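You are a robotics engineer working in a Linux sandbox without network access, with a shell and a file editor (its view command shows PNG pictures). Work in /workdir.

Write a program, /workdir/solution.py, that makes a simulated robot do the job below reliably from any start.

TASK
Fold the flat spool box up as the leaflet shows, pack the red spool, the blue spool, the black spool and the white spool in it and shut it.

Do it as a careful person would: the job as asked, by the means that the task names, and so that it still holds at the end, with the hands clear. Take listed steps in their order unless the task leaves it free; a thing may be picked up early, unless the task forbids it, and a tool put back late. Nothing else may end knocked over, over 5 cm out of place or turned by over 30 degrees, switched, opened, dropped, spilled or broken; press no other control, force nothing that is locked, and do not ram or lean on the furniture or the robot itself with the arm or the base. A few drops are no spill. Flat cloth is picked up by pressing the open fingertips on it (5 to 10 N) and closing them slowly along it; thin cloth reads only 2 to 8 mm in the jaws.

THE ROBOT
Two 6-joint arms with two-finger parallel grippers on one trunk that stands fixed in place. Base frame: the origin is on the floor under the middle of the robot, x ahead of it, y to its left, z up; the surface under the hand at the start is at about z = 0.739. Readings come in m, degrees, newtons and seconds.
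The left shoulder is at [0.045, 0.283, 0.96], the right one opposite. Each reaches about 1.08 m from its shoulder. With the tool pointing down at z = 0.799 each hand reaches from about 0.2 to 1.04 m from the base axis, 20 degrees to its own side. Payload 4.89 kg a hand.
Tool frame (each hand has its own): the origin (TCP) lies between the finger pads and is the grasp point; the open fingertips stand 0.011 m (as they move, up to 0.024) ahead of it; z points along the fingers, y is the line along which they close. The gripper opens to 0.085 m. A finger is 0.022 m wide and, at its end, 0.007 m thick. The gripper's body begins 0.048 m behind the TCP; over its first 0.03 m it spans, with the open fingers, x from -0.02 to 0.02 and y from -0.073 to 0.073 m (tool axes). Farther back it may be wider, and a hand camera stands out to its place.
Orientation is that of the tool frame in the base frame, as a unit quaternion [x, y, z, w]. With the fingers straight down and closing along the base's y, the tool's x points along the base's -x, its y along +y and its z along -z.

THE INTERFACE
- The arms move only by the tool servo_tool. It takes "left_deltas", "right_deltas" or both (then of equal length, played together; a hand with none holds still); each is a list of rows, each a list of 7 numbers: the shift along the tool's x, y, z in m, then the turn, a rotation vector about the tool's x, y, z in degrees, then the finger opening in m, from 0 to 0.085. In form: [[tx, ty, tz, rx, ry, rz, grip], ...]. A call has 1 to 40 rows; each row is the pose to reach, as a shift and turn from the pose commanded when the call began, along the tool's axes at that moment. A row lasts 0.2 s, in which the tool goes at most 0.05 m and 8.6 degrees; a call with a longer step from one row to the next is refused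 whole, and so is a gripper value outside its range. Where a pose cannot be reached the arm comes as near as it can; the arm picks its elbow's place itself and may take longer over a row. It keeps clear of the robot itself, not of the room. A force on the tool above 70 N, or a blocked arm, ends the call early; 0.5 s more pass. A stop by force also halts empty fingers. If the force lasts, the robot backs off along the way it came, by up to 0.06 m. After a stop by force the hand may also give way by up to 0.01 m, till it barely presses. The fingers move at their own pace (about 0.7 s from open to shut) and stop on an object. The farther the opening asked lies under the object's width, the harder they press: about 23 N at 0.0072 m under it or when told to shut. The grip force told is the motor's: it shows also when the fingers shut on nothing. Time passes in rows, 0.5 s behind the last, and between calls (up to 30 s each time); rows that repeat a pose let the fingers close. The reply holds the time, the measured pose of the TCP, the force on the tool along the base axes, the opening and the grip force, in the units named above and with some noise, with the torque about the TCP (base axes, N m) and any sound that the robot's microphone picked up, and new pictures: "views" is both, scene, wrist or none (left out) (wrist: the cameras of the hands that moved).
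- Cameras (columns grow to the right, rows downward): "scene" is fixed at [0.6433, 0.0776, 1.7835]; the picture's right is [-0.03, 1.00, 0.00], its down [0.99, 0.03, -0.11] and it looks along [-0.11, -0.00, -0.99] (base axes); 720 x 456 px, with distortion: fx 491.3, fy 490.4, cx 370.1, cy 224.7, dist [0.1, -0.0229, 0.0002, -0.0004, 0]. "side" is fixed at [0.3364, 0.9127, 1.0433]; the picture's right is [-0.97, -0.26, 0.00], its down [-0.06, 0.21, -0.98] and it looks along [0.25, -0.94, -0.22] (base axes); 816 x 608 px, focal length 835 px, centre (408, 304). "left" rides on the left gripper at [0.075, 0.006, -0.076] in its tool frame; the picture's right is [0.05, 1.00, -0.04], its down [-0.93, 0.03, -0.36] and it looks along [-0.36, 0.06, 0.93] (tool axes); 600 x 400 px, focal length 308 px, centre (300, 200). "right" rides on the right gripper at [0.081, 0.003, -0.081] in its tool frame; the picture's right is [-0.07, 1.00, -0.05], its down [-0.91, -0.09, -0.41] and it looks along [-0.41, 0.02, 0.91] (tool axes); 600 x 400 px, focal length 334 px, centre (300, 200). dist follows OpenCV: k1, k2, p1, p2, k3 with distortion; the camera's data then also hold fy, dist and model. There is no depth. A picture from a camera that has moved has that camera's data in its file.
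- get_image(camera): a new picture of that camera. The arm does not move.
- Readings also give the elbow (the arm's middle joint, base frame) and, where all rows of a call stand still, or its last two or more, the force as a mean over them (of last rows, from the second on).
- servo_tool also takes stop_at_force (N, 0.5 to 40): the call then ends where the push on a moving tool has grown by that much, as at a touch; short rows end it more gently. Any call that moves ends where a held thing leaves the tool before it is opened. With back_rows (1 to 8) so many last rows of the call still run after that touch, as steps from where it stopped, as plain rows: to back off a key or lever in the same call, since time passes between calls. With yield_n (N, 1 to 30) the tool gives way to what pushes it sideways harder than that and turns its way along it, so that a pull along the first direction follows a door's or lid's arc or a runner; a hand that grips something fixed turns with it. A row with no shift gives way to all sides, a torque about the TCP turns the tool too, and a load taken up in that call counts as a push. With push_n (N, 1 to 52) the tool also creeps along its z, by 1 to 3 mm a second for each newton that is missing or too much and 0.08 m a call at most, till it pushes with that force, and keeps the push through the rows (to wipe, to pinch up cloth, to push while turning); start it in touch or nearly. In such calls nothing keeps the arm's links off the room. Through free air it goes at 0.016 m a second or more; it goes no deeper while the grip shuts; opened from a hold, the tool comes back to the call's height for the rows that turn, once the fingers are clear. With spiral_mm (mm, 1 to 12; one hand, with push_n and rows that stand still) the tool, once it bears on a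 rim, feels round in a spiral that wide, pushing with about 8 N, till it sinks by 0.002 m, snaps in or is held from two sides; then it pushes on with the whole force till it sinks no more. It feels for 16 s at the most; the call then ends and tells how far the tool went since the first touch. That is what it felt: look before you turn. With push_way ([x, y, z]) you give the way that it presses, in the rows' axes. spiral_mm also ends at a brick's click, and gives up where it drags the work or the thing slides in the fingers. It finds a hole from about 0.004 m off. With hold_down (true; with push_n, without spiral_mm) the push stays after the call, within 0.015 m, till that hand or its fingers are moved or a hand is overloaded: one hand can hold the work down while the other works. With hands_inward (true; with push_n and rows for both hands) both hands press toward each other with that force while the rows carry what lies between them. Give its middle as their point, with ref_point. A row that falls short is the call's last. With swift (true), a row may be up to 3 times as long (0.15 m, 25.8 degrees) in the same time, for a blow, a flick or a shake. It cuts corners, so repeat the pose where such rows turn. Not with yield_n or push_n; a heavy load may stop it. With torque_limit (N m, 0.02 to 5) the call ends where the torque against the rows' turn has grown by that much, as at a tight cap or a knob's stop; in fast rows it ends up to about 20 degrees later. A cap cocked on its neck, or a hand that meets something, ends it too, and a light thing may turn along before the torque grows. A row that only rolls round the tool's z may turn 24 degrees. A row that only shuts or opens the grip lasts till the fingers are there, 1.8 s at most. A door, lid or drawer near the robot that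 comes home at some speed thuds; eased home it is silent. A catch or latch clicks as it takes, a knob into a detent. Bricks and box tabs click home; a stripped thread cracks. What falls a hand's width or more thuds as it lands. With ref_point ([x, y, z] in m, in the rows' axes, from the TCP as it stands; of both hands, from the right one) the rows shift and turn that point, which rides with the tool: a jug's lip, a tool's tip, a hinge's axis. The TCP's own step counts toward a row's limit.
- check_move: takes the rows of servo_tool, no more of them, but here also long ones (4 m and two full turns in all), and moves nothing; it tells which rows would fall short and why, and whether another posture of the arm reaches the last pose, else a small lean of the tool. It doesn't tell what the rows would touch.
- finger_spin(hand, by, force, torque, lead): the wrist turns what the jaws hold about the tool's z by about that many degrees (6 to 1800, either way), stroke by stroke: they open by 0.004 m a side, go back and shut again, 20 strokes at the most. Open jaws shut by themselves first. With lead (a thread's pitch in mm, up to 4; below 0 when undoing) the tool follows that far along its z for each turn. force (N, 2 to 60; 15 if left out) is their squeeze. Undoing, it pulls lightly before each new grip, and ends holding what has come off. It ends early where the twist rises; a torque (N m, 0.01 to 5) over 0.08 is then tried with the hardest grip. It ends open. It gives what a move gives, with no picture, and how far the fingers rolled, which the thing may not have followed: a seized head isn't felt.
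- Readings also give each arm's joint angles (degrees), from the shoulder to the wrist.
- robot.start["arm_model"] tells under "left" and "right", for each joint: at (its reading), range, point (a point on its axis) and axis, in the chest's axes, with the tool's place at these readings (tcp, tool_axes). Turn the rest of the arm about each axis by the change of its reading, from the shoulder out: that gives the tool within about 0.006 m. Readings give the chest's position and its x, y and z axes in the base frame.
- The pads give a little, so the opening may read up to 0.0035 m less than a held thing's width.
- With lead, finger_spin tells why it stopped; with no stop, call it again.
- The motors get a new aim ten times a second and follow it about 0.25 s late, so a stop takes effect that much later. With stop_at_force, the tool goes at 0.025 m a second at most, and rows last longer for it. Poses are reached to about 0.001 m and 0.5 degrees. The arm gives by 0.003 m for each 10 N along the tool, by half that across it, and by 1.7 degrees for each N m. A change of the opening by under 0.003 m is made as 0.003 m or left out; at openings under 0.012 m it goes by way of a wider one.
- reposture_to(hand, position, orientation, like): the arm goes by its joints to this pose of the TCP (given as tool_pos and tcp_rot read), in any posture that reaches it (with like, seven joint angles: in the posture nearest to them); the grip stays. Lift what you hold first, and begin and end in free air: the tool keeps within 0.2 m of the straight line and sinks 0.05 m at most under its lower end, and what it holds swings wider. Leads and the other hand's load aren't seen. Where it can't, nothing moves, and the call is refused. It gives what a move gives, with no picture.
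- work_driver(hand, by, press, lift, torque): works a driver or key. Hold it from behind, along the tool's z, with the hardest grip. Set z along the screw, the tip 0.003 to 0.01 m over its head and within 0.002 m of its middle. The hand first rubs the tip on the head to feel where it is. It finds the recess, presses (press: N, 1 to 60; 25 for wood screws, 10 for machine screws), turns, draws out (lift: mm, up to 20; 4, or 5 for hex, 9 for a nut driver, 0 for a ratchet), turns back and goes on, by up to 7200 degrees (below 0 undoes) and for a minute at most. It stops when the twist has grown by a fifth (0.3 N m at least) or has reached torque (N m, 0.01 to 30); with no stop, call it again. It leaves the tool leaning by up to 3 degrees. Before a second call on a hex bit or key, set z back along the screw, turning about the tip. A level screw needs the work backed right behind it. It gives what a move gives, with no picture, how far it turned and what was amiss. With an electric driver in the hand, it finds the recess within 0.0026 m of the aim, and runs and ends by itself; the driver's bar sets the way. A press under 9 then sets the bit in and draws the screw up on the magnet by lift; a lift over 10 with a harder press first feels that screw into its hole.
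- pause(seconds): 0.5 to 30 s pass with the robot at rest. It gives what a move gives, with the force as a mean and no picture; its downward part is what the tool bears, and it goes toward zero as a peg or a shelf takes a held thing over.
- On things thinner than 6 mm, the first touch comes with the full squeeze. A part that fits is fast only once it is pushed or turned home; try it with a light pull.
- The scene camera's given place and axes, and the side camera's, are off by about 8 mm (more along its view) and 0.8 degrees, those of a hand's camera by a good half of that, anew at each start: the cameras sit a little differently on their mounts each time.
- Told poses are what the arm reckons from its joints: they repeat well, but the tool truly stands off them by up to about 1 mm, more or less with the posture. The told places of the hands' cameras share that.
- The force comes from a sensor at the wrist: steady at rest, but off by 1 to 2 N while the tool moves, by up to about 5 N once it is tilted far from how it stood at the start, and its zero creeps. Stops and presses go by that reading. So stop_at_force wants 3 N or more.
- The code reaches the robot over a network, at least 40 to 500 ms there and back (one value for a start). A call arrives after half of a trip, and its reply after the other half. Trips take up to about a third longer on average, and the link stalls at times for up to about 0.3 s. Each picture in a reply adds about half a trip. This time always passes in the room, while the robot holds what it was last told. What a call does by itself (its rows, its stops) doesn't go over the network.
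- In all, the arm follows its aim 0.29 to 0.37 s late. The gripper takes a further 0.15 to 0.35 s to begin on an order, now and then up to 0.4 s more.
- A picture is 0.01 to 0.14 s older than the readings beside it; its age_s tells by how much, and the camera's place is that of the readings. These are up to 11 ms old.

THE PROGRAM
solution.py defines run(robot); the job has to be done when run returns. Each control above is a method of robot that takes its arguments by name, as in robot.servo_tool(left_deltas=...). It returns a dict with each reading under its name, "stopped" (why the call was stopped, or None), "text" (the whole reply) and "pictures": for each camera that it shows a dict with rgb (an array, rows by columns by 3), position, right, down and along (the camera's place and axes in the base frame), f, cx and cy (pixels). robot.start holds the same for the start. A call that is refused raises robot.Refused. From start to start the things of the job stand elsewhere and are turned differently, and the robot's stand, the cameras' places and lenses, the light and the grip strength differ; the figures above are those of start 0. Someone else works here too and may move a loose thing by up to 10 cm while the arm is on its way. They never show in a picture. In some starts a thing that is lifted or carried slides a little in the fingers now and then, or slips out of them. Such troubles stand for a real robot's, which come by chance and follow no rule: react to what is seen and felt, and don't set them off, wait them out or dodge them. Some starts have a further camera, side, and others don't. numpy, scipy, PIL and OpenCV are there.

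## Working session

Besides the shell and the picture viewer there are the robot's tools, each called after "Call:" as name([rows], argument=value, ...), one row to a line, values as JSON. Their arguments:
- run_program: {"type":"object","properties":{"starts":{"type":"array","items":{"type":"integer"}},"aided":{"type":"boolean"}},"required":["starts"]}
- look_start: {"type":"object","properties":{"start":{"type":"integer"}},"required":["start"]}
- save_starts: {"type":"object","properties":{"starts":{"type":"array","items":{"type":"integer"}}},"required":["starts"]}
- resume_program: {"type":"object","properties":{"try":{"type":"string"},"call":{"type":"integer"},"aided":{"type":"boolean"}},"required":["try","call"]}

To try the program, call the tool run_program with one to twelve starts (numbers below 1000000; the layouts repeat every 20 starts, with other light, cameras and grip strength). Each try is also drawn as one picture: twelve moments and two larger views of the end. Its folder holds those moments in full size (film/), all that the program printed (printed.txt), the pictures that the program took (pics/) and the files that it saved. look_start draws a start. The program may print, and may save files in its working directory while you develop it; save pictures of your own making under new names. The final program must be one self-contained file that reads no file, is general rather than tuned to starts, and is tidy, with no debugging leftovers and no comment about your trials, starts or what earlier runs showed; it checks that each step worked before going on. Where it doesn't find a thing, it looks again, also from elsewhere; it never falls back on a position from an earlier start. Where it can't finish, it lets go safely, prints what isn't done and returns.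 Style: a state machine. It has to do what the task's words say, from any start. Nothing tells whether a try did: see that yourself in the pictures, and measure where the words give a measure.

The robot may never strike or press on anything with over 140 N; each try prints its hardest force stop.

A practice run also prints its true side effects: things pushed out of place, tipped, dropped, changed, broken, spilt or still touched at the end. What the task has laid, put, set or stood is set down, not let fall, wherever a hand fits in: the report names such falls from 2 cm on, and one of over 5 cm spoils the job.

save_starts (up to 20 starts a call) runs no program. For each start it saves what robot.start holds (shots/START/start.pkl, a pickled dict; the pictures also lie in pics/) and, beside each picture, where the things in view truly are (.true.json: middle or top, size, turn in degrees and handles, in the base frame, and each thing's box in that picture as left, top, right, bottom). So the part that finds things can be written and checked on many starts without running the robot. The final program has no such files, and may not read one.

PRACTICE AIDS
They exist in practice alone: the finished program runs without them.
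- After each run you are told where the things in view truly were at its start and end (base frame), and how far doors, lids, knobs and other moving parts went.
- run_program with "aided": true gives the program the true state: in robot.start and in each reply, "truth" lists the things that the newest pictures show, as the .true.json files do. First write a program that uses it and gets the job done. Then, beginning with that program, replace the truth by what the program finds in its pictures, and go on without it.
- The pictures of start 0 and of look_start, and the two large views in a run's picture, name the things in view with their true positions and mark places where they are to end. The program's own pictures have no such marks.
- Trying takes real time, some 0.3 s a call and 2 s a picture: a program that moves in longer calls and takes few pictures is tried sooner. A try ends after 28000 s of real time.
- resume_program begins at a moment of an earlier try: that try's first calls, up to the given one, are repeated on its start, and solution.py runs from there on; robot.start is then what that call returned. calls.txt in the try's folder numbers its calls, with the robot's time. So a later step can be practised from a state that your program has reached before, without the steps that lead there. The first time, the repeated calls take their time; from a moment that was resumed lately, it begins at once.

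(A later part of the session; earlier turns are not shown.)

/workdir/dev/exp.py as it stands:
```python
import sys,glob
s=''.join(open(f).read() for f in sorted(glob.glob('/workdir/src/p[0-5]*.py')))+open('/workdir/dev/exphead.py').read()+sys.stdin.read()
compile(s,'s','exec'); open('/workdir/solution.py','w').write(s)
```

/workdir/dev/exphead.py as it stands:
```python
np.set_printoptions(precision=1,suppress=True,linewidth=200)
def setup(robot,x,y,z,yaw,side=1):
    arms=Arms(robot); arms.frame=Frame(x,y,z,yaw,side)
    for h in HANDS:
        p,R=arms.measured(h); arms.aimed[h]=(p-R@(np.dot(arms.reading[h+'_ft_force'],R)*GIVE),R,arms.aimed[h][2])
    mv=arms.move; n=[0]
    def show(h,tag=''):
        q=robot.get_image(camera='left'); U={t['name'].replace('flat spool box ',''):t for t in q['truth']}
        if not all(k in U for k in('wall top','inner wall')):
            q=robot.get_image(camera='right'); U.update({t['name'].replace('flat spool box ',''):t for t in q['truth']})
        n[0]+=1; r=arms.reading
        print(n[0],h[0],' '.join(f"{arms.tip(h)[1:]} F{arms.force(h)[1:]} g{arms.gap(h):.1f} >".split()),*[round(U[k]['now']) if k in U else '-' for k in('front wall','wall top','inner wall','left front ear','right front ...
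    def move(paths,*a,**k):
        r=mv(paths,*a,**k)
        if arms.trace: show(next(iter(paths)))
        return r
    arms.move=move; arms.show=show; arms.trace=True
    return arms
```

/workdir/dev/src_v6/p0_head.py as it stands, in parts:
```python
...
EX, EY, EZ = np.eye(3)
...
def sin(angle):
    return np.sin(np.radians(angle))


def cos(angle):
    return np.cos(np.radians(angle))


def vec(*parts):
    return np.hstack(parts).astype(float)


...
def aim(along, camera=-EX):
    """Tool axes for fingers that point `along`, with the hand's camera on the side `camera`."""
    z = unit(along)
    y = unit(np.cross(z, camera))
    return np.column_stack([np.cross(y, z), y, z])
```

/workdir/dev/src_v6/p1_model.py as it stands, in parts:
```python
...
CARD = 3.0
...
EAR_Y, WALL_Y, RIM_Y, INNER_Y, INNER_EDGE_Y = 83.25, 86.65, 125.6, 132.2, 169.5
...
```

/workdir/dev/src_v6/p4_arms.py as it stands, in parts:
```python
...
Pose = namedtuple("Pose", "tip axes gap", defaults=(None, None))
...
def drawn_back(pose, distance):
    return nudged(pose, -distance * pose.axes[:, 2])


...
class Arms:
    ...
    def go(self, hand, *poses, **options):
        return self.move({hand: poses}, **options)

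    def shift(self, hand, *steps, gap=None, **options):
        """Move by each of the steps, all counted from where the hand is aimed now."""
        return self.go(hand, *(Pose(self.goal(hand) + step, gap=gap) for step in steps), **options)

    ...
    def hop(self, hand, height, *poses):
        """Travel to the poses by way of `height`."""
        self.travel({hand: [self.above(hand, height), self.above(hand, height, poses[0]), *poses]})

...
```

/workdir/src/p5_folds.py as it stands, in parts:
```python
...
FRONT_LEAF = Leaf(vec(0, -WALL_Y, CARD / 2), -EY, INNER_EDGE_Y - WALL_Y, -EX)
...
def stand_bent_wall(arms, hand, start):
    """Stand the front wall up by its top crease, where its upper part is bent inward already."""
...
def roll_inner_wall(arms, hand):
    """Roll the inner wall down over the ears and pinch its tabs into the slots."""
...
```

Call:
resume_program(try="047_start115", call=168, aided=true)

```text
start 115: the program ran to its end; ended at 464 s after 46 calls; force stops 0; side effects: reel box is still touched; picture: runs/053_start115/film.png
truly, at the start (base frame, m): flat spool box middle [0.71, -0.219, 0.735], turned 6.0 degrees; red spool middle [0.691, 0.228, 0.747], turned -103.0 degrees; flat spool box inside top [0.71, -0.217, 0.737], turned 6.0 degrees; blue spool middle [0.526, -0.356, 0.747], turned 78.0 degrees; black spool middle [0.788, 0.211, 0.747], turned -39.0 degrees; white spool middle [0.727, -0.429, 0.747], turned -117.0 degrees; flat spool box left front ear middle [0.62, -0.336, 0.735], turned to 0.0 degrees (shut 90.0, open 0.0); flat spool box lid flap middle [0.679, 0.084, 0.735], turned to 0.0 degrees (shut 90.0, open 0.0); flat spool box left lid wing middle [0.597, -0.019, 0.735], turned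 to 0.0 degrees (shut 90.0, open 0.0); flat spool box left side middle [0.609, -0.229, 0.735], turned to 0.0 degrees (shut 90.0, open 0.0); flat spool box inner wall middle [0.725, -0.369, 0.735], turned to 0.0 degrees (shut 90.0, open 0.0); flat spool box wall top middle [0.723, -0.347, 0.735], turned to 0.0 degrees (shut 90.0, open 0.0); flat spool box lid middle [0.689, -0.012, 0.735], turned to 0.0 degrees (shut 90.0, open 0.0); flat spool box front wall middle [0.721, -0.324, 0.735], turned to -0.0 degrees (shut 90.0, open 0.0); flat spool box left back ear middle [0.599, -0.124, 0.735], turned to 0.0 degrees (shut 90.0, open 0.0); flat spool box right lid wing middle [0.78, 0.0, 0.735], turned to 0.0 degrees (shut 90.0, open 0.0)
truly, at the end (base frame, m): flat spool box middle [0.661, -0.074, 0.735], turned -1.0 degrees; red spool middle [0.817, -0.443, 0.747], turned -102.0 degrees; flat spool box inside top [0.661, -0.072, 0.737], turned -1.0 degrees; blue spool middle [0.526, -0.356, 0.747], turned 78.0 degrees; white spool middle [0.727, -0.429, 0.747], turned -117.0 degrees; flat spool box inner wall middle [0.659, -0.165, 0.78], turned to 70.9 degrees (shut 90.0, open 0.0); flat spool box back wall middle [0.664, 0.033, 0.736], turned to 0.4 degrees (shut 90.0, open 0.0); flat spool box wall top middle [0.658, -0.183, 0.77], turned to 36.6 degrees (shut 90.0, open 0.0); flat spool box front wall middle [0.659, -0.172, 0.751], turned to 53.3 degrees (shut 90.0, open 0.0); flat spool box right front ear middle [0.718, -0.161, 0.757], turned to 83.9 degrees (shut 90.0, open 0.0); flat spool box left front ear middle [0.601, -0.157, 0.756], turned to 84.8 degrees (shut 90.0, open 0.0); flat spool box right back ear middle [0.75, 0.03, 0.754], turned to -8.1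 degrees (shut 90.0, open 0.0); flat spool box left back ear middle [0.576, 0.034, 0.755], turned to -12.1 degrees (shut 90.0, open 0.0); flat spool box left side middle [0.579, -0.072, 0.755], turned to 87.1 degrees (shut 90.0, open 0.0); flat spool box right side middle [0.744, -0.075, 0.755], turned to 85.2 degrees (shut 90.0, open 0.0); flat spool box lid middle [0.666, 0.134, 0.736], turned to -0.5 degrees (shut 90.0, open 0.0)
truly, parts that move: flat spool box left front ear turns from 90 (shut) to 0 (open) degrees: 0 at the start, 0 to 118.1 on the way, 84.8 at the end; flat spool box lid flap turns from 90 (shut) to 0 (open) degrees: 0 at the start, 0 to 0 on the way, 0 at the end; flat spool box left lid wing turns from 90 (shut) to 0 (open) degrees: 0 at the start, 0 to 0 on the way, 0 at the end; flat spool box left side turns from 90 (shut) to 0 (open) degrees: 0 at the start, 0 to 87.9 on the way, 87.1 at the end; flat spool box inner wall turns from 90 (shut) to 0 (open) degrees: 0 at the start, 0 to 120.6 on the way, 70.9 at the end; flat spool box wall top turns from 90 (shut) to 0 (open) degrees: 0 at the start, 0 to 63.2 on the way, 36.6 at the end; flat spool box lid turns from 90 (shut) to 0 (open) degrees: 0 at the start, -0.5 to 0 on the way, -0.5 at the end; flat spool box front wall turns from 90 (shut) to 0 (open) degrees: -0 at the start, -0 to 91.9 on the way, 53.3 at the end
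1 r [-135.1 52.8] F[0.4 0.2] g0.0 > 52 37 70 85 84   
2 r [-84.4 46.4] F[-2.9 2.3] g0.0 > 91 38 70 90 92   
3 r [-68.8 14. ] F[18.2 11.4] g0.0 > 90 63 116 90 90   
4 r [-68. 32.4] F[ 21.6 -14.7] g0.0 > 90 61 119 90 90   
5 r [-117.8 87.1] F[0.5 0.7] g55.2 > 53 36 70 85 84   
6 r [-117.2 40.1] F[0.9 0.8] g55.2 > 53 36 70 85 84   
7 r [-70.5 50.4] F[-11.2 -3.6] g56.8 > 91 36 70 105 100   
8 r [-78.5 43.6] F[-10.3 -2.7] g35.6 > 92 35 69 117 108   
9 r [-82.5 40.5] F[-10.3 -2.3] g24.8 > 92 35 68 118 109   
10 r [-79.6 41. ] F[-7.4 14.8] g23.6 > 92 36 70 115 107   
11 r [-80.4 38.3] F[-13.8 53.9] g25.6 > 92 31 84 110 103   
12 r [-78.6 18. ] F[-17.4 8.4] g29.6 > 91 45 95 95 -   
13 r [-78.4 9.2] F[-17.7 11. ] g30.8 > 91 46 94 95 -   
14 r [-79.9 8.8] F[-18.4 8.9] g27.2 > 91 45 102 93 -   
15 r [-81.3 8.3] F[-16.9 9.5] g24.4 > 91 46 107 90 -   
16 r [-82.5 8. ] F[-15.7 6.8] g22.4 > 91 49 108 90 -   
17 r [-84. 8.3] F[-17.5 4.1] g18.0 > 91 50 114 90 -   
18 r [-85.8 8.2] F[-16.9 0. ] g14.0 > 91 53 118 90 -   
19 r [-85.8 7.2] F[-10.7 8.4] g14.4 > 91 55 116 90 -   
20 r [-87.7 7.1] F[-16.6 8.7] g10.4 > 91 57 120 90 90   
21 r [-88.2 7.3] F[-16.3 9.2] g9.2 > 91 59 121 90 90   
22 r [-88.1 7.2] F[2.6 0.8] g20.4 > 90 57 113 90 -   
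23 r [-82.8 63. ] F[ 0.6 -0.3] g20.0 > 53 37 71 85 84
```

```bash
cd /workdir && python3 dev/exp.py <<'E'
def crease_rim(arms, hand, start):
    def at(front, rim, depth=0):
        tilt = max(front + rim - 90, 35)
        ridge = (FRONT_LEAF.crease + (RIM_Y - WALL_Y) * vec(0, -cos(front), sin(front))
                 + (INNER_Y - RIM_Y) * vec(0, -cos(front + rim), sin(front + rim)))
        return drawn_back(Pose(ridge, aim(vec(0, cos(tilt), -sin(tilt))), 0), CARD / 2 - depth)

    arms.hop(hand, 110, at(start, 40, -25))
    arms.go(hand, *(at(a, 40) for a in np.linspace(start, 90, 9)), pace=4, rest=1)
    for a in (45,60,75,90):
        arms.go(hand, at(90, a, 6), pace=2, rest=2)
    arms.shift(hand, 0*EZ, rest=30, push_n=28)
    arms.shift(hand, 30 * EZ, pace=5)
def run(robot):
    arms=setup(robot,662.4,-69.0,733.2,-0.4); hand='right'; start=48
    crease_rim(arms,hand,start)
    stand_bent_wall(arms,hand,start)
    roll_inner_wall(arms,hand)
E
```

```text
(no output)
```

Call:
resume_program(try="047_start115", call=168, aided=true)

```text
start 115: the program ran to its end; ended at 466 s after 54 calls; force stops 0; side effects: reel box is still touched; picture: runs/054_start115/film.png
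truly, at the start (base frame, m): flat spool box middle [0.71, -0.219, 0.735], turned 6.0 degrees; red spool middle [0.691, 0.228, 0.747], turned -103.0 degrees; flat spool box inside top [0.71, -0.217, 0.737], turned 6.0 degrees; blue spool middle [0.526, -0.356, 0.747], turned 78.0 degrees; black spool middle [0.788, 0.211, 0.747], turned -39.0 degrees; white spool middle [0.727, -0.429, 0.747], turned -117.0 degrees; flat spool box left front ear middle [0.62, -0.336, 0.735], turned to 0.0 degrees (shut 90.0, open 0.0); flat spool box lid flap middle [0.679, 0.084, 0.735], turned to 0.0 degrees (shut 90.0, open 0.0); flat spool box left lid wing middle [0.597, -0.019, 0.735], turned to 0.0 degrees (shut 90.0, open 0.0); flat spool box left side middle [0.609, -0.229, 0.735], turned to 0.0 degrees (shut 90.0, open 0.0); flat spool box inner wall middle [0.725, -0.369, 0.735], turned to 0.0 degrees (shut 90.0, open 0.0); flat spool box wall top middle [0.723, -0.347, 0.735], turned to 0.0 degrees (shut 90.0, open 0.0); flat spool box lid middle [0.689, -0.012, 0.735], turned to 0.0 degrees (shut 90.0, open 0.0); flat spool box front wall middle [0.721, -0.324, 0.735], turned to -0.0 degrees (shut 90.0, open 0.0); flat spool box left back ear middle [0.599, -0.124, 0.735], turned to 0.0 degrees (shut 90.0, open 0.0); flat spool box right lid wing middle [0.78, 0.0, 0.735], turned to 0.0 degrees (shut 90.0, open 0.0)
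truly, at the end (base frame, m): flat spool box middle [0.662, -0.069, 0.735], turned 0.0 degrees; red spool middle [0.817, -0.443, 0.747], turned -102.0 degrees; flat spool box inside top [0.662, -0.067, 0.737], turned 0.0 degrees; blue spool middle [0.526, -0.356, 0.747], turned 78.0 degrees; white spool middle [0.727, -0.429, 0.747], turned -117.0 degrees; flat spool box inner wall middle [0.662, -0.161, 0.78], turned to 71.1 degrees (shut 90.0, open 0.0); flat spool box back wall middle [0.663, 0.037, 0.736], turned to 0.1 degrees (shut 90.0, open 0.0); flat spool box wall top middle [0.662, -0.179, 0.77], turned to 36.6 degrees (shut 90.0, open 0.0); flat spool box front wall middle [0.662, -0.168, 0.751], turned to 52.8 degrees (shut 90.0, open 0.0); flat spool box right front ear middle [0.721, -0.155, 0.757], turned to 83.8 degrees (shut 90.0, open 0.0); flat spool box left front ear middle [0.603, -0.154, 0.756], turned to 84.8 degrees (shut 90.0, open 0.0); flat spool box right back ear middle [0.749, 0.036, 0.754], turned to -8.3 degrees (shut 90.0, open 0.0); flat spool box left back ear middle [0.576, 0.036, 0.755], turned to -13.0 degrees (shut 90.0, open 0.0); flat spool box right side middle [0.746, -0.07, 0.755], turned to 85.2 degrees (shut 90.0, open 0.0); flat spool box left side middle [0.58, -0.069, 0.755], turned to 87.0 degrees (shut 90.0, open 0.0); flat spool box lid middle [0.664, 0.138, 0.736], turned to -0.1 degrees (shut 90.0, open 0.0)
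truly, parts that move: flat spool box left front ear turns from 90 (shut) to 0 (open) degrees: 0 at the start, 0 to 102.9 on the way, 84.8 at the end; flat spool box lid flap turns from 90 (shut) to 0 (open) degrees: 0 at the start, 0 to 0 on the way, 0 at the end; flat spool box left lid wing turns from 90 (shut) to 0 (open) degrees: 0 at the start, 0 to 0 on the way, 0 at the end; flat spool box left side turns from 90 (shut) to 0 (open) degrees: 0 at the start, 0 to 87.5 on the way, 87 at the end; flat spool box inner wall turns from 90 (shut) to 0 (open) degrees: 0 at the start, 0 to 120.3 on the way, 71.1 at the end; flat spool box wall top turns from 90 (shut) to 0 (open) degrees: 0 at the start, 0 to 64.3 on the way, 36.6 at the end; flat spool box lid turns from 90 (shut) to 0 (open) degrees: 0 at the start, -0.1 to 0 on the way, -0.1 at the end; flat spool box front wall turns from 90 (shut) to 0 (open) degrees: -0 at the start, -0 to 91.4 on the way, 52.8 at the end
1 r [-135. 52.8] F[0.6 0.1] g0.0 > 52 37 70 85 84   
2 r [-84.6 46.3] F[-2.4 1.3] g0.0 > 91 37 70 90 92   
3 r [-83.4 45.5] F[-11.5 11.4] g0.0 > 91 49 70 91 94   
4 r [-82.3 45.2] F[-9.3 14.8] g0.0 > 91 54 60 103 99   
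5 r [-82.4 45.1] F[-9.8 16.7] g0.0 > 91 58 54 103 98   
6 r [-82. 44.9] F[-8.6 21.1] g0.0 > 91 59 53 102 98   
7 r [-81.6 44.4] F[-8.6 27.2] g0.0 > 91 64 51 101 97   
8 r [-79.4 62. ] F[0. 0.] g0.0 > 53 37 64 85 84   
9 r [-113.3 83.8] F[0.8 0.6] g55.2 > 53 37 64 85 84   
10 r [-113.4 36.9] F[1. 0.4] g55.2 > 53 37 64 85 84   
11 r [-67.2 51.1] F[-2.1 -1.4] g55.5 > 88 37 66 89 89   
12 r [-75.5 44.6] F[-1.3 1.1] g34.0 > 88 36 66 89 89   
13 r [-79.7 40.4] F[-1.2 1.6] g23.2 > 88 36 66 89 89   
14 r [-78.4 33.9] F[-1.9 1.2] g23.2 > 88 45 85 89 -   
15 r [-77.1 14. ] F[-1.4 2.9] g23.6 > 89 50 103 90 -   
16 r [-74. 13.3] F[-3.1 1. ] g29.1 > 89 48 96 90 -   
17 r [-74.1 5.4] F[-2.8 3. ] g29.1 > 90 47 97 90 -   
18 r [-76.3 4.5] F[-3.9 1.7] g24.8 > 90 45 107 90 -   
19 r [-77.5 4.2] F[-1.6 1.1] g22.8 > 89 46 110 90 -   
20 r [-79.1 4.9] F[-1.2 1.1] g19.2 > 89 50 112 90 - STOP  
21 r [-80.5 4.7] F[-2.1 -3.8] g15.9 > 90 50 117 90 -   
22 r [-82. 6.4] F[-1.9 -5.4] g13.2 > 90 52 120 90 -   
23 r [-82.6 4.3] F[2.7 2.1] g12.0 > 90 54 120 90 - STOP  
24 r [-83.4 3.8] F[-0.2 1.9] g10.4 > 91 57 120 90 90   
25 r [-84. 4.1] F[-3. 1.7] g9.2 > 91 59 120 90 90   
26 r [-83.5 4.1] F[2.1 0.6] g20.4 > 89 57 112 89 -   
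27 r [-82.2 63.3] F[0.2 0. ] g20.0 > 53 37 71 85 84
```

```bash
cd /workdir && python3 dev/exp.py <<'E'
def crease_rim(arms, hand, start):
    def at(front, rim, depth=0):
        tilt = max(front + rim - 90, 35)
        ridge = (FRONT_LEAF.crease + (RIM_Y - WALL_Y) * vec(0, -cos(front), sin(front))
                 + (INNER_Y - RIM_Y) * vec(0, -cos(front + rim), sin(front + rim)))
        return drawn_back(Pose(ridge-depth*EZ, aim(vec(0, cos(tilt), -sin(tilt))), 0), CARD / 2)

    arms.hop(hand, 110, drawn_back(at(start, 40),25))
    arms.go(hand, *(at(a, 40) for a in np.linspace(start, 84, 9)), pace=4, rest=1)
    for a in (55,75,96):
        arms.go(hand, at(84, a, 3), pace=2, rest=2)
    arms.shift(hand, 0*EZ, rest=10, push_n=20)
    arms.shift(hand, 0*EZ, rest=30, push_n=28)
    arms.shift(hand, 30 * EZ, pace=5)
def run(robot):
    arms=setup(robot,662.4,-69.0,733.2,-0.4); hand='right'; start=48
    crease_rim(arms,hand,start)
    arms.trace=False
    stand_bent_wall(arms,hand,start)
    arms.trace=True
    roll_inner_wall(arms,hand)
E
```

```text
(no output)
```

Call:
resume_program(try="047_start115", call=168, aided=true)

```text
start 115: the program ran to its end; ended at 464 s after 48 calls; force stops 0; side effects: reel box is still touched; picture: runs/055_start115/film.png
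truly, at the start (base frame, m): flat spool box middle [0.71, -0.219, 0.735], turned 6.0 degrees; red spool middle [0.691, 0.228, 0.747], turned -103.0 degrees; flat spool box inside top [0.71, -0.217, 0.737], turned 6.0 degrees; blue spool middle [0.526, -0.356, 0.747], turned 78.0 degrees; black spool middle [0.788, 0.211, 0.747], turned -39.0 degrees; white spool middle [0.727, -0.429, 0.747], turned -117.0 degrees; flat spool box left front ear middle [0.62, -0.336, 0.735], turned to 0.0 degrees (shut 90.0, open 0.0); flat spool box lid flap middle [0.679, 0.084, 0.735], turned to 0.0 degrees (shut 90.0, open 0.0); flat spool box left lid wing middle [0.597, -0.019, 0.735], turned to 0.0 degrees (shut 90.0, open 0.0); flat spool box left side middle [0.609, -0.229, 0.735], turned to 0.0 degrees (shut 90.0, open 0.0); flat spool box inner wall middle [0.725, -0.369, 0.735], turned to 0.0 degrees (shut 90.0, open 0.0); flat spool box wall top middle [0.723, -0.347, 0.735], turned to 0.0 degrees (shut 90.0, open 0.0); flat spool box lid middle [0.689, -0.012, 0.735], turned to 0.0 degrees (shut 90.0, open 0.0); flat spool box front wall middle [0.721, -0.324, 0.735], turned to -0.0 degrees (shut 90.0, open 0.0); flat spool box left back ear middle [0.599, -0.124, 0.735], turned to 0.0 degrees (shut 90.0, open 0.0); flat spool box right lid wing middle [0.78, 0.0, 0.735], turned to 0.0 degrees (shut 90.0, open 0.0)
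truly, at the end (base frame, m): flat spool box middle [0.662, -0.069, 0.735], turned 0.0 degrees; red spool middle [0.817, -0.443, 0.747], turned -102.0 degrees; flat spool box inside top [0.662, -0.068, 0.737], turned 0.0 degrees; blue spool middle [0.526, -0.356, 0.747], turned 78.0 degrees; white spool middle [0.727, -0.429, 0.747], turned -117.0 degrees; flat spool box inner wall middle [0.662, -0.161, 0.78], turned to 71.0 degrees (shut 90.0, open 0.0); flat spool box back wall middle [0.663, 0.037, 0.736], turned to 0.0 degrees (shut 90.0, open 0.0); flat spool box wall top middle [0.662, -0.179, 0.77], turned to 36.6 degrees (shut 90.0, open 0.0); flat spool box front wall middle [0.662, -0.168, 0.751], turned to 52.8 degrees (shut 90.0, open 0.0); flat spool box left front ear middle [0.604, -0.154, 0.756], turned to 84.8 degrees (shut 90.0, open 0.0); flat spool box right front ear middle [0.721, -0.155, 0.757], turned to 83.8 degrees (shut 90.0, open 0.0); flat spool box right back ear middle [0.749, 0.035, 0.754], turned to -8.3 degrees (shut 90.0, open 0.0); flat spool box left back ear middle [0.576, 0.036, 0.755], turned to -13.0 degrees (shut 90.0, open 0.0); flat spool box right side middle [0.746, -0.07, 0.755], turned to 85.2 degrees (shut 90.0, open 0.0); flat spool box left side middle [0.58, -0.069, 0.755], turned to 87.0 degrees (shut 90.0, open 0.0); flat spool box lid middle [0.664, 0.138, 0.736], turned to -0.1 degrees (shut 90.0, open 0.0)
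truly, parts that move: flat spool box left front ear turns from 90 (shut) to 0 (open) degrees: 0 at the start, 0 to 100.9 on the way, 84.8 at the end; flat spool box lid flap turns from 90 (shut) to 0 (open) degrees: 0 at the start, 0 to 0 on the way, 0 at the end; flat spool box left lid wing turns from 90 (shut) to 0 (open) degrees: 0 at the start, 0 to 0 on the way, 0 at the end; flat spool box left side turns from 90 (shut) to 0 (open) degrees: 0 at the start, 0 to 87.1 on the way, 87 at the end; flat spool box inner wall turns from 90 (shut) to 0 (open) degrees: 0 at the start, 0 to 120.4 on the way, 71 at the end; flat spool box wall top turns from 90 (shut) to 0 (open) degrees: 0 at the start, 0 to 59.8 on the way, 36.6 at the end; flat spool box lid turns from 90 (shut) to 0 (open) degrees: 0 at the start, -0.1 to 0 on the way, -0.1 at the end; flat spool box front wall turns from 90 (shut) to 0 (open) degrees: -0 at the start, -0 to 91.3 on the way, 52.8 at the end
1 r [-135.1 52.8] F[0.4 0.2] g0.0 > 52 37 70 85 84   
2 r [-88.4 46.4] F[-1.7 1.2] g0.0 > 86 37 70 89 89   
3 r [-87.5 43.1] F[-2.5 5.1] g0.0 > 91 38 70 90 92   
4 r [-87.5 43.4] F[-6.5 8.1] g0.0 > 91 45 70 91 93   
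5 r [-86.9 43.9] F[-9.1 13.3] g0.0 > 91 54 64 101 98   
6 r [-86.6 43.6] F[-9.2 19.1] g0.0 > 91 56 61 101 97   
7 r [-86.3 43.3] F[-7.6 28.1] g0.0 > 91 60 60 99 96   
8 r [-83.9 60.8] F[-0.1 0. ] g0.0 > 53 37 63 85 84   
9 r [-77.2 15.3] F[-1. 3.2] g23.6 > 89 50 103 90 -   
10 r [-74.2 14. ] F[-2.9 2.6] g29.1 > 89 48 96 90 -   
11 r [-73.9 6.2] F[-4.3 3.5] g29.6 > 89 47 96 90 -   
12 r [-76.7 5.4] F[-1.4 1.3] g24.4 > 89 47 106 90 - STOP  
13 r [-77.5 5. ] F[-1.2 0.7] g22.4 > 89 47 109 90 -   
14 r [-79.1 5.4] F[-1.9 0.1] g19.6 > 89 50 111 89 -   
15 r [-80.6 5.6] F[-2.9 -2.3] g15.9 > 90 50 117 90 -   
16 r [-82.1 6.6] F[-1.9 -4.6] g13.2 > 90 52 120 90 -   
17 r [-82.4 4.8] F[1.3 2.7] g12.0 > 90 55 120 90 -   
18 r [-83.6 3.9] F[0.2 1.2] g10.0 > 91 58 120 90 90   
19 r [-84. 4.1] F[-2.2 1.1] g9.2 > 91 59 120 90 90   
20 r [-83.1 3.8] F[2.5 1.2] g20.0 > 89 57 112 89 -   
21 r [-83.1 63.4] F[-0.3 0. ] g20.0 > 53 37 71 85 84
```

```bash
cd /workdir && python3 dev/exp.py <<'E'
def crease_rim(arms, hand, start):
    def at(front, rim, depth=0):
        tilt = max(front + rim - 90, 35)
        ridge = (FRONT_LEAF.crease + (RIM_Y - WALL_Y) * vec(0, -cos(front), sin(front))
                 + (INNER_Y - RIM_Y) * vec(0, -cos(front + rim), sin(front + rim)))
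        return drawn_back(Pose(ridge-depth*EZ, aim(vec(0, cos(tilt), -sin(tilt))), 0), CARD / 2)

    arms.hop(hand, 110, drawn_back(at(start, 40),25))
    arms.go(hand, *(at(a, 40) for a in np.linspace(start, 86, 9)), pace=4, rest=1)
    arms.go(hand, *(at(86, a) for a in (55,75,94)), pace=2, rest=2)
    for f in (30,38,46):
        arms.shift(hand, 0*EZ, rest=12, push_n=f)
    arms.shift(hand, 30 * EZ, pace=5)
def run(robot):
    arms=setup(robot,662.4,-69.0,733.2,-0.4); hand='right'; start=48
    crease_rim(arms,hand,start)
    arms.trace=False
    stand_bent_wall(arms,hand,start)
    arms.trace=True
    roll_inner_wall(arms,hand)
E
```

```text
(no output)
```

Call:
resume_program(try="047_start115", call=168, aided=true)

```text
start 115: the program ran to its end; ended at 462 s after 46 calls; force stops 0; side effects: reel box is still touched; picture: runs/056_start115/film.png
truly, at the start (base frame, m): flat spool box middle [0.71, -0.219, 0.735], turned 6.0 degrees; red spool middle [0.691, 0.228, 0.747], turned -103.0 degrees; flat spool box inside top [0.71, -0.217, 0.737], turned 6.0 degrees; blue spool middle [0.526, -0.356, 0.747], turned 78.0 degrees; black spool middle [0.788, 0.211, 0.747], turned -39.0 degrees; white spool middle [0.727, -0.429, 0.747], turned -117.0 degrees; flat spool box left front ear middle [0.62, -0.336, 0.735], turned to 0.0 degrees (shut 90.0, open 0.0); flat spool box lid flap middle [0.679, 0.084, 0.735], turned to 0.0 degrees (shut 90.0, open 0.0); flat spool box left lid wing middle [0.597, -0.019, 0.735], turned to 0.0 degrees (shut 90.0, open 0.0); flat spool box left side middle [0.609, -0.229, 0.735], turned to 0.0 degrees (shut 90.0, open 0.0); flat spool box inner wall middle [0.725, -0.369, 0.735],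 turned to 0.0 degrees (shut 90.0, open 0.0); flat spool box wall top middle [0.723, -0.347, 0.735], turned to 0.0 degrees (shut 90.0, open 0.0); flat spool box lid middle [0.689, -0.012, 0.735], turned to 0.0 degrees (shut 90.0, open 0.0); flat spool box front wall middle [0.721, -0.324, 0.735], turned to -0.0 degrees (shut 90.0, open 0.0); flat spool box left back ear middle [0.599, -0.124, 0.735], turned to 0.0 degrees (shut 90.0, open 0.0); flat spool box right lid wing middle [0.78, 0.0, 0.735], turned to 0.0 degrees (shut 90.0, open 0.0)
truly, at the end (base frame, m): flat spool box middle [0.662, -0.069, 0.735], turned 0.0 degrees; red spool middle [0.817, -0.443, 0.747], turned -102.0 degrees; flat spool box inside top [0.662, -0.067, 0.737], turned 0.0 degrees; blue spool middle [0.526, -0.356, 0.747], turned 78.0 degrees; white spool middle [0.727, -0.429, 0.747], turned -117.0 degrees; flat spool box inner wall middle [0.662, -0.159, 0.776], turned to 67.7 degrees (shut 90.0, open 0.0); flat spool box back wall middle [0.663, 0.037, 0.736], turned to 0.1 degrees (shut 90.0, open 0.0); flat spool box wall top middle [0.662, -0.179, 0.77], turned to 50.5 degrees (shut 90.0, open 0.0); flat spool box front wall middle [0.662, -0.168, 0.751], turned to 52.5 degrees (shut 90.0, open 0.0); flat spool box left front ear middle [0.603, -0.154, 0.756], turned to 84.8 degrees (shut 90.0, open 0.0); flat spool box right front ear middle [0.721, -0.155, 0.757], turned to 83.8 degrees (shut 90.0, open 0.0); flat spool box right back ear middle [0.749, 0.036, 0.754], turned to -8.3 degrees (shut 90.0, open 0.0); flat spool box left back ear middle [0.576, 0.036, 0.755], turned to -13.0 degrees (shut 90.0, open 0.0); flat spool box right side middle [0.746, -0.07, 0.755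], turned to 85.2 degrees (shut 90.0, open 0.0); flat spool box left side middle [0.58, -0.069, 0.755], turned to 87.1 degrees (shut 90.0, open 0.0); flat spool box lid middle [0.664, 0.138, 0.736], turned to -0.1 degrees (shut 90.0, open 0.0)
truly, parts that move: flat spool box left front ear turns from 90 (shut) to 0 (open) degrees: 0 at the start, 0 to 91.5 on the way, 84.8 at the end; flat spool box lid flap turns from 90 (shut) to 0 (open) degrees: 0 at the start, 0 to 0 on the way, 0 at the end; flat spool box left lid wing turns from 90 (shut) to 0 (open) degrees: 0 at the start, 0 to 0 on the way, 0 at the end; flat spool box left side turns from 90 (shut) to 0 (open) degrees: 0 at the start, 0 to 89.8 on the way, 87.1 at the end; flat spool box inner wall turns from 90 (shut) to 0 (open) degrees: 0 at the start, 0 to 109.9 on the way, 67.7 at the end; flat spool box wall top turns from 90 (shut) to 0 (open) degrees: 0 at the start, 0 to 94.4 on the way, 50.5 at the end; flat spool box lid turns from 90 (shut) to 0 (open) degrees: 0 at the start, -0.1 to 0 on the way, -0.1 at the end; flat spool box front wall turns from 90 (shut) to 0 (open) degrees: -0 at the start, -0 to 90.9 on the way, 52.5 at the end
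1 r [-135. 52.8] F[0.6 0.1] g0.0 > 52 37 70 85 84   
2 r [-86.6 46.7] F[-1. 1.2] g0.0 > 88 37 70 89 89   
3 r [-84.7 45.3] F[-7.1 11.3] g0.0 > 91 54 70 91 -   
4 r [-83.5 44.2] F[-7.2 28.7] g0.0 > 91 66 61 91 -   
5 r [-82.7 42. ] F[-4.4 39.4] g0.0 > 91 90 60 90 -   
6 r [-82.6 41.7] F[-5.1 45.8] g0.0 > 91 94 60 90 -   
7 r [-82.4 51.4] F[-0.1 0.2] g0.0 > 52 53 60 85 84   
8 r [-77.1 13.8] F[-1.5 2. ] g23.6 > 89 64 90 91 -   
9 r [-74.4 13.3] F[-4. 0.8] g29.1 > 90 62 84 91 -   
10 r [-73.9 5.1] F[-4.5 3.1] g29.1 > 90 62 84 91 -   
11 r [-76.5 4.2] F[-5.1 1.4] g24.4 > 90 62 93 92 -   
12 r [-77.5 4.4] F[-2.1 0.7] g22.4 > 89 62 96 90 -   
13 r [-79.4 4.2] F[-3.5 -0.1] g18.8 > 89 63 102 90 -   
14 r [-80.9 4.8] F[-2.1 -3. ] g15.9 > 89 64 104 90 -   
15 r [-82.3 6.1] F[-2.2 -3.2] g12.8 > 90 66 108 90 -   
16 r [-82.6 3.7] F[1.6 2.7] g12.4 > 90 68 107 90 - STOP  
17 r [-83.4 4.3] F[0.3 0.2] g18.0 > 90 70 108 90 90 STOP  
18 r [-84.1 4.2] F[-8.9 5.4] g9.2 > 90 70 110 90 90   
19 r [-83.9 3.8] F[1. 0.7] g20.0 > 90 70 108 90 90   
20 r [-80.5 63. ] F[0.4 0.2] g20.0 > 52 50 68 85 84
```

```bash
cd /workdir && ls && ls dev src && diff -ru dev/src_v6 src | head -200
```

```text
dev
pics
runs
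shots
solution.py
src
start0
dev:
build.py
clear2.py
core.py
crop.py
dims.py
e1.py
e2.py
e3.py
e4.py
e4_guide.py
ed.py
exp.py
exphead.py
f1.py
final_v5.py
final_v6.py
g1.py
gr.py
hook.py
lib0.py
lib1.py
m0.png
m1.png
mont.py
out.sh
rect.py
rows.pkl
src_v1
src_v2
src_v3
src_v4
src_v5
src_v6
stats.py
stats2.py
sum.py
t1.py
t2.py
t3.py
t4.py
t5.py
t6.py
tr.py

src:
p0_head.py
p1_model.py
p2_vision.py
p3_table.py
p4_arms.py
p5_folds.py
p6_job.py
diff -ru dev/src_v6/p5_folds.py src/p5_folds.py
--- dev/src_v6/p5_folds.py	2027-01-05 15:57:33.176377276 +0000
+++ src/p5_folds.py	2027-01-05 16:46:35.588478735 +0000
@@ -3,7 +3,7 @@
 # angle and held there to set.
 # ------------------------------------------------------------------------------------------------
 
-FORK, ROLLING_FORK, WIDE_FORK = 40.0, 34.0, 55.0
+FORK, ROLLING_FORK, WIDE_FORK = 40.0, 23.0, 55.0
 SETTING_TIME = 9.0
 WALL_HEIGHT = RIM_Y - WALL_Y + CARD
 BACK_CREASE = vec(0, WALL_Y, CARD / 2)
@@ -98,12 +98,12 @@
 
 
 def tip_inner_wall(arms, hand, start):
-    """Stand the straight front wall up and tip its upper part inward over the ears."""
+    """Stand the straight front wall up and tip its upper part inward, pressing close to the rim's outer crease."""
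     def behind_wall(angle):
         return inner_pad_at(-WALL_Y - FRONT_LEAF.length * cos(angle) - 13, FRONT_LEAF.length * sin(angle) - 12.5)
 
     def over_rim(angle):
-        lever = INNER_Y - RIM_Y + 28
+        lever = np.interp(angle, (20, 90), (34, 22))
         return inner_pad_at(-WALL_Y + lever * sin(angle) - CARD / 2 * cos(angle) - FINGER_THICKNESS,
                             WALL_HEIGHT - CARD / 2 + lever * cos(angle) + CARD / 2 * sin(angle))
 
@@ -124,24 +124,37 @@
     if arms.touch(hand, -47 * EZ):
         raise Trouble("the fingers do not get round the front wall")
     arms.go(hand, outside, *map(at, np.linspace(start, 90, 14)), pace=5, rest=1)
-    arms.go(hand, at(90, ROLLING_FORK), pace=4, rest=2)
+    for gap in (34, ROLLING_FORK):
+        arms.go(hand, at(90, gap), pace=4, rest=2)
     arms.go(hand, FRONT_WALL_LEAF.pad_on(88, 7, 0, ROLLING_FORK), pace=3)
 
 
+def crease_rim(arms, hand, start):
+    """Stand a front wall up that has sprung open, and fold its rim right over with the shut fingertips."""
+    def at(front, rim):
+        tilt = max(front + rim - 90, 35)
+        ridge = (FRONT_LEAF.crease + (RIM_Y - WALL_Y) * vec(0, -cos(front), sin(front))
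+                 + (INNER_Y - RIM_Y) * vec(0, -cos(front + rim), sin(front + rim)))
+        return drawn_back(Pose(ridge, aim(vec(0, cos(tilt), -sin(tilt))), 0), CARD / 2)
+
+    arms.hop(hand, 110, drawn_back(at(start, 40), 25))
+    arms.go(hand, *(at(a, 40) for a in np.linspace(start, 90, 9)), pace=4, rest=1)
+    arms.go(hand, *(at(90, a) for a in np.linspace(40, 98, 15)), rest=25, push_n=24)
+    arms.shift(hand, 30 * EZ, pace=5)
+
+
 def roll_inner_wall(arms, hand):
     """Roll the inner wall down over the ears and pinch its tabs into the slots."""
     def pinch(width, z, gap):
         arms.go(hand, Pose(vec(0, (width - CARD) / 2 - WALL_Y, z), gap=gap), pace=2, rest=2)
 
     # A fingertip that strokes down the inner wall folds the rim right over.
-    arms.go(hand, inner_pad_at(-58, 26), pace=3, rest=2)
-    for width, z in ((28, 21), (25, 17), (22, 13.5), (30, 13.5), (30, 4)):
-        pinch(width, z, width - 1.5)
-    # A pinch at its lower edge eases the tabs over the floor.
-    for gap in (25, 22, 19, 16, 13, 9, 3):
-        width = max(arms.gap(hand) - 3, INNER_Y - RIM_Y + CARD)
-        pinch(width, np.interp(width, (14, 22), (7, 4)), gap)
-    arms.shift(hand, -3 * EZ, pace=1, rest=4)
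+    arms.go(hand, inner_pad_at(-67.5, 29), inner_pad_at(-65.5, 23), inner_pad_at(-65.5, 13.5), pace=2, rest=10)
+    for z in (13.5, 4):
+        pinch(30, z, 28.5)
+    # A pinch at its lower edge eases the tabs over the floor, then draws them down into the slots.
+    for gap, z in ((25, 4), (22, 4), (19, 5), (16, 6), (13, 8), (13, 3), (9, 3), (3, 3)):
+        pinch(max(arms.gap(hand) - 3, INNER_Y - RIM_Y + CARD), z, gap)
     arms.shift(hand, 0 * EZ, gap=arms.gap(hand) + 11, rest=2)
     arms.shift(hand, 60 * EZ, pace=15)
 
diff -ru dev/src_v6/p6_job.py src/p6_job.py
--- dev/src_v6/p6_job.py	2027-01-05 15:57:33.176394196 +0000
+++ src/p6_job.py	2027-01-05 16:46:35.589295875 +0000
@@ -455,6 +455,8 @@
         hand = self.front_hand
         for _ in tries(rolled, "the inner wall does not stay rolled over"):
             self.arms.clicks = 0
+            if self.belief["inner"] > 25:
+                crease_rim(self.arms, hand, self.belief["front"])
             stand_up = stand_bent_wall if self.front_is_bent() else tip_inner_wall
             stand_up(self.arms, hand, self.belief["front"])
             roll_inner_wall(self.arms, hand)
```

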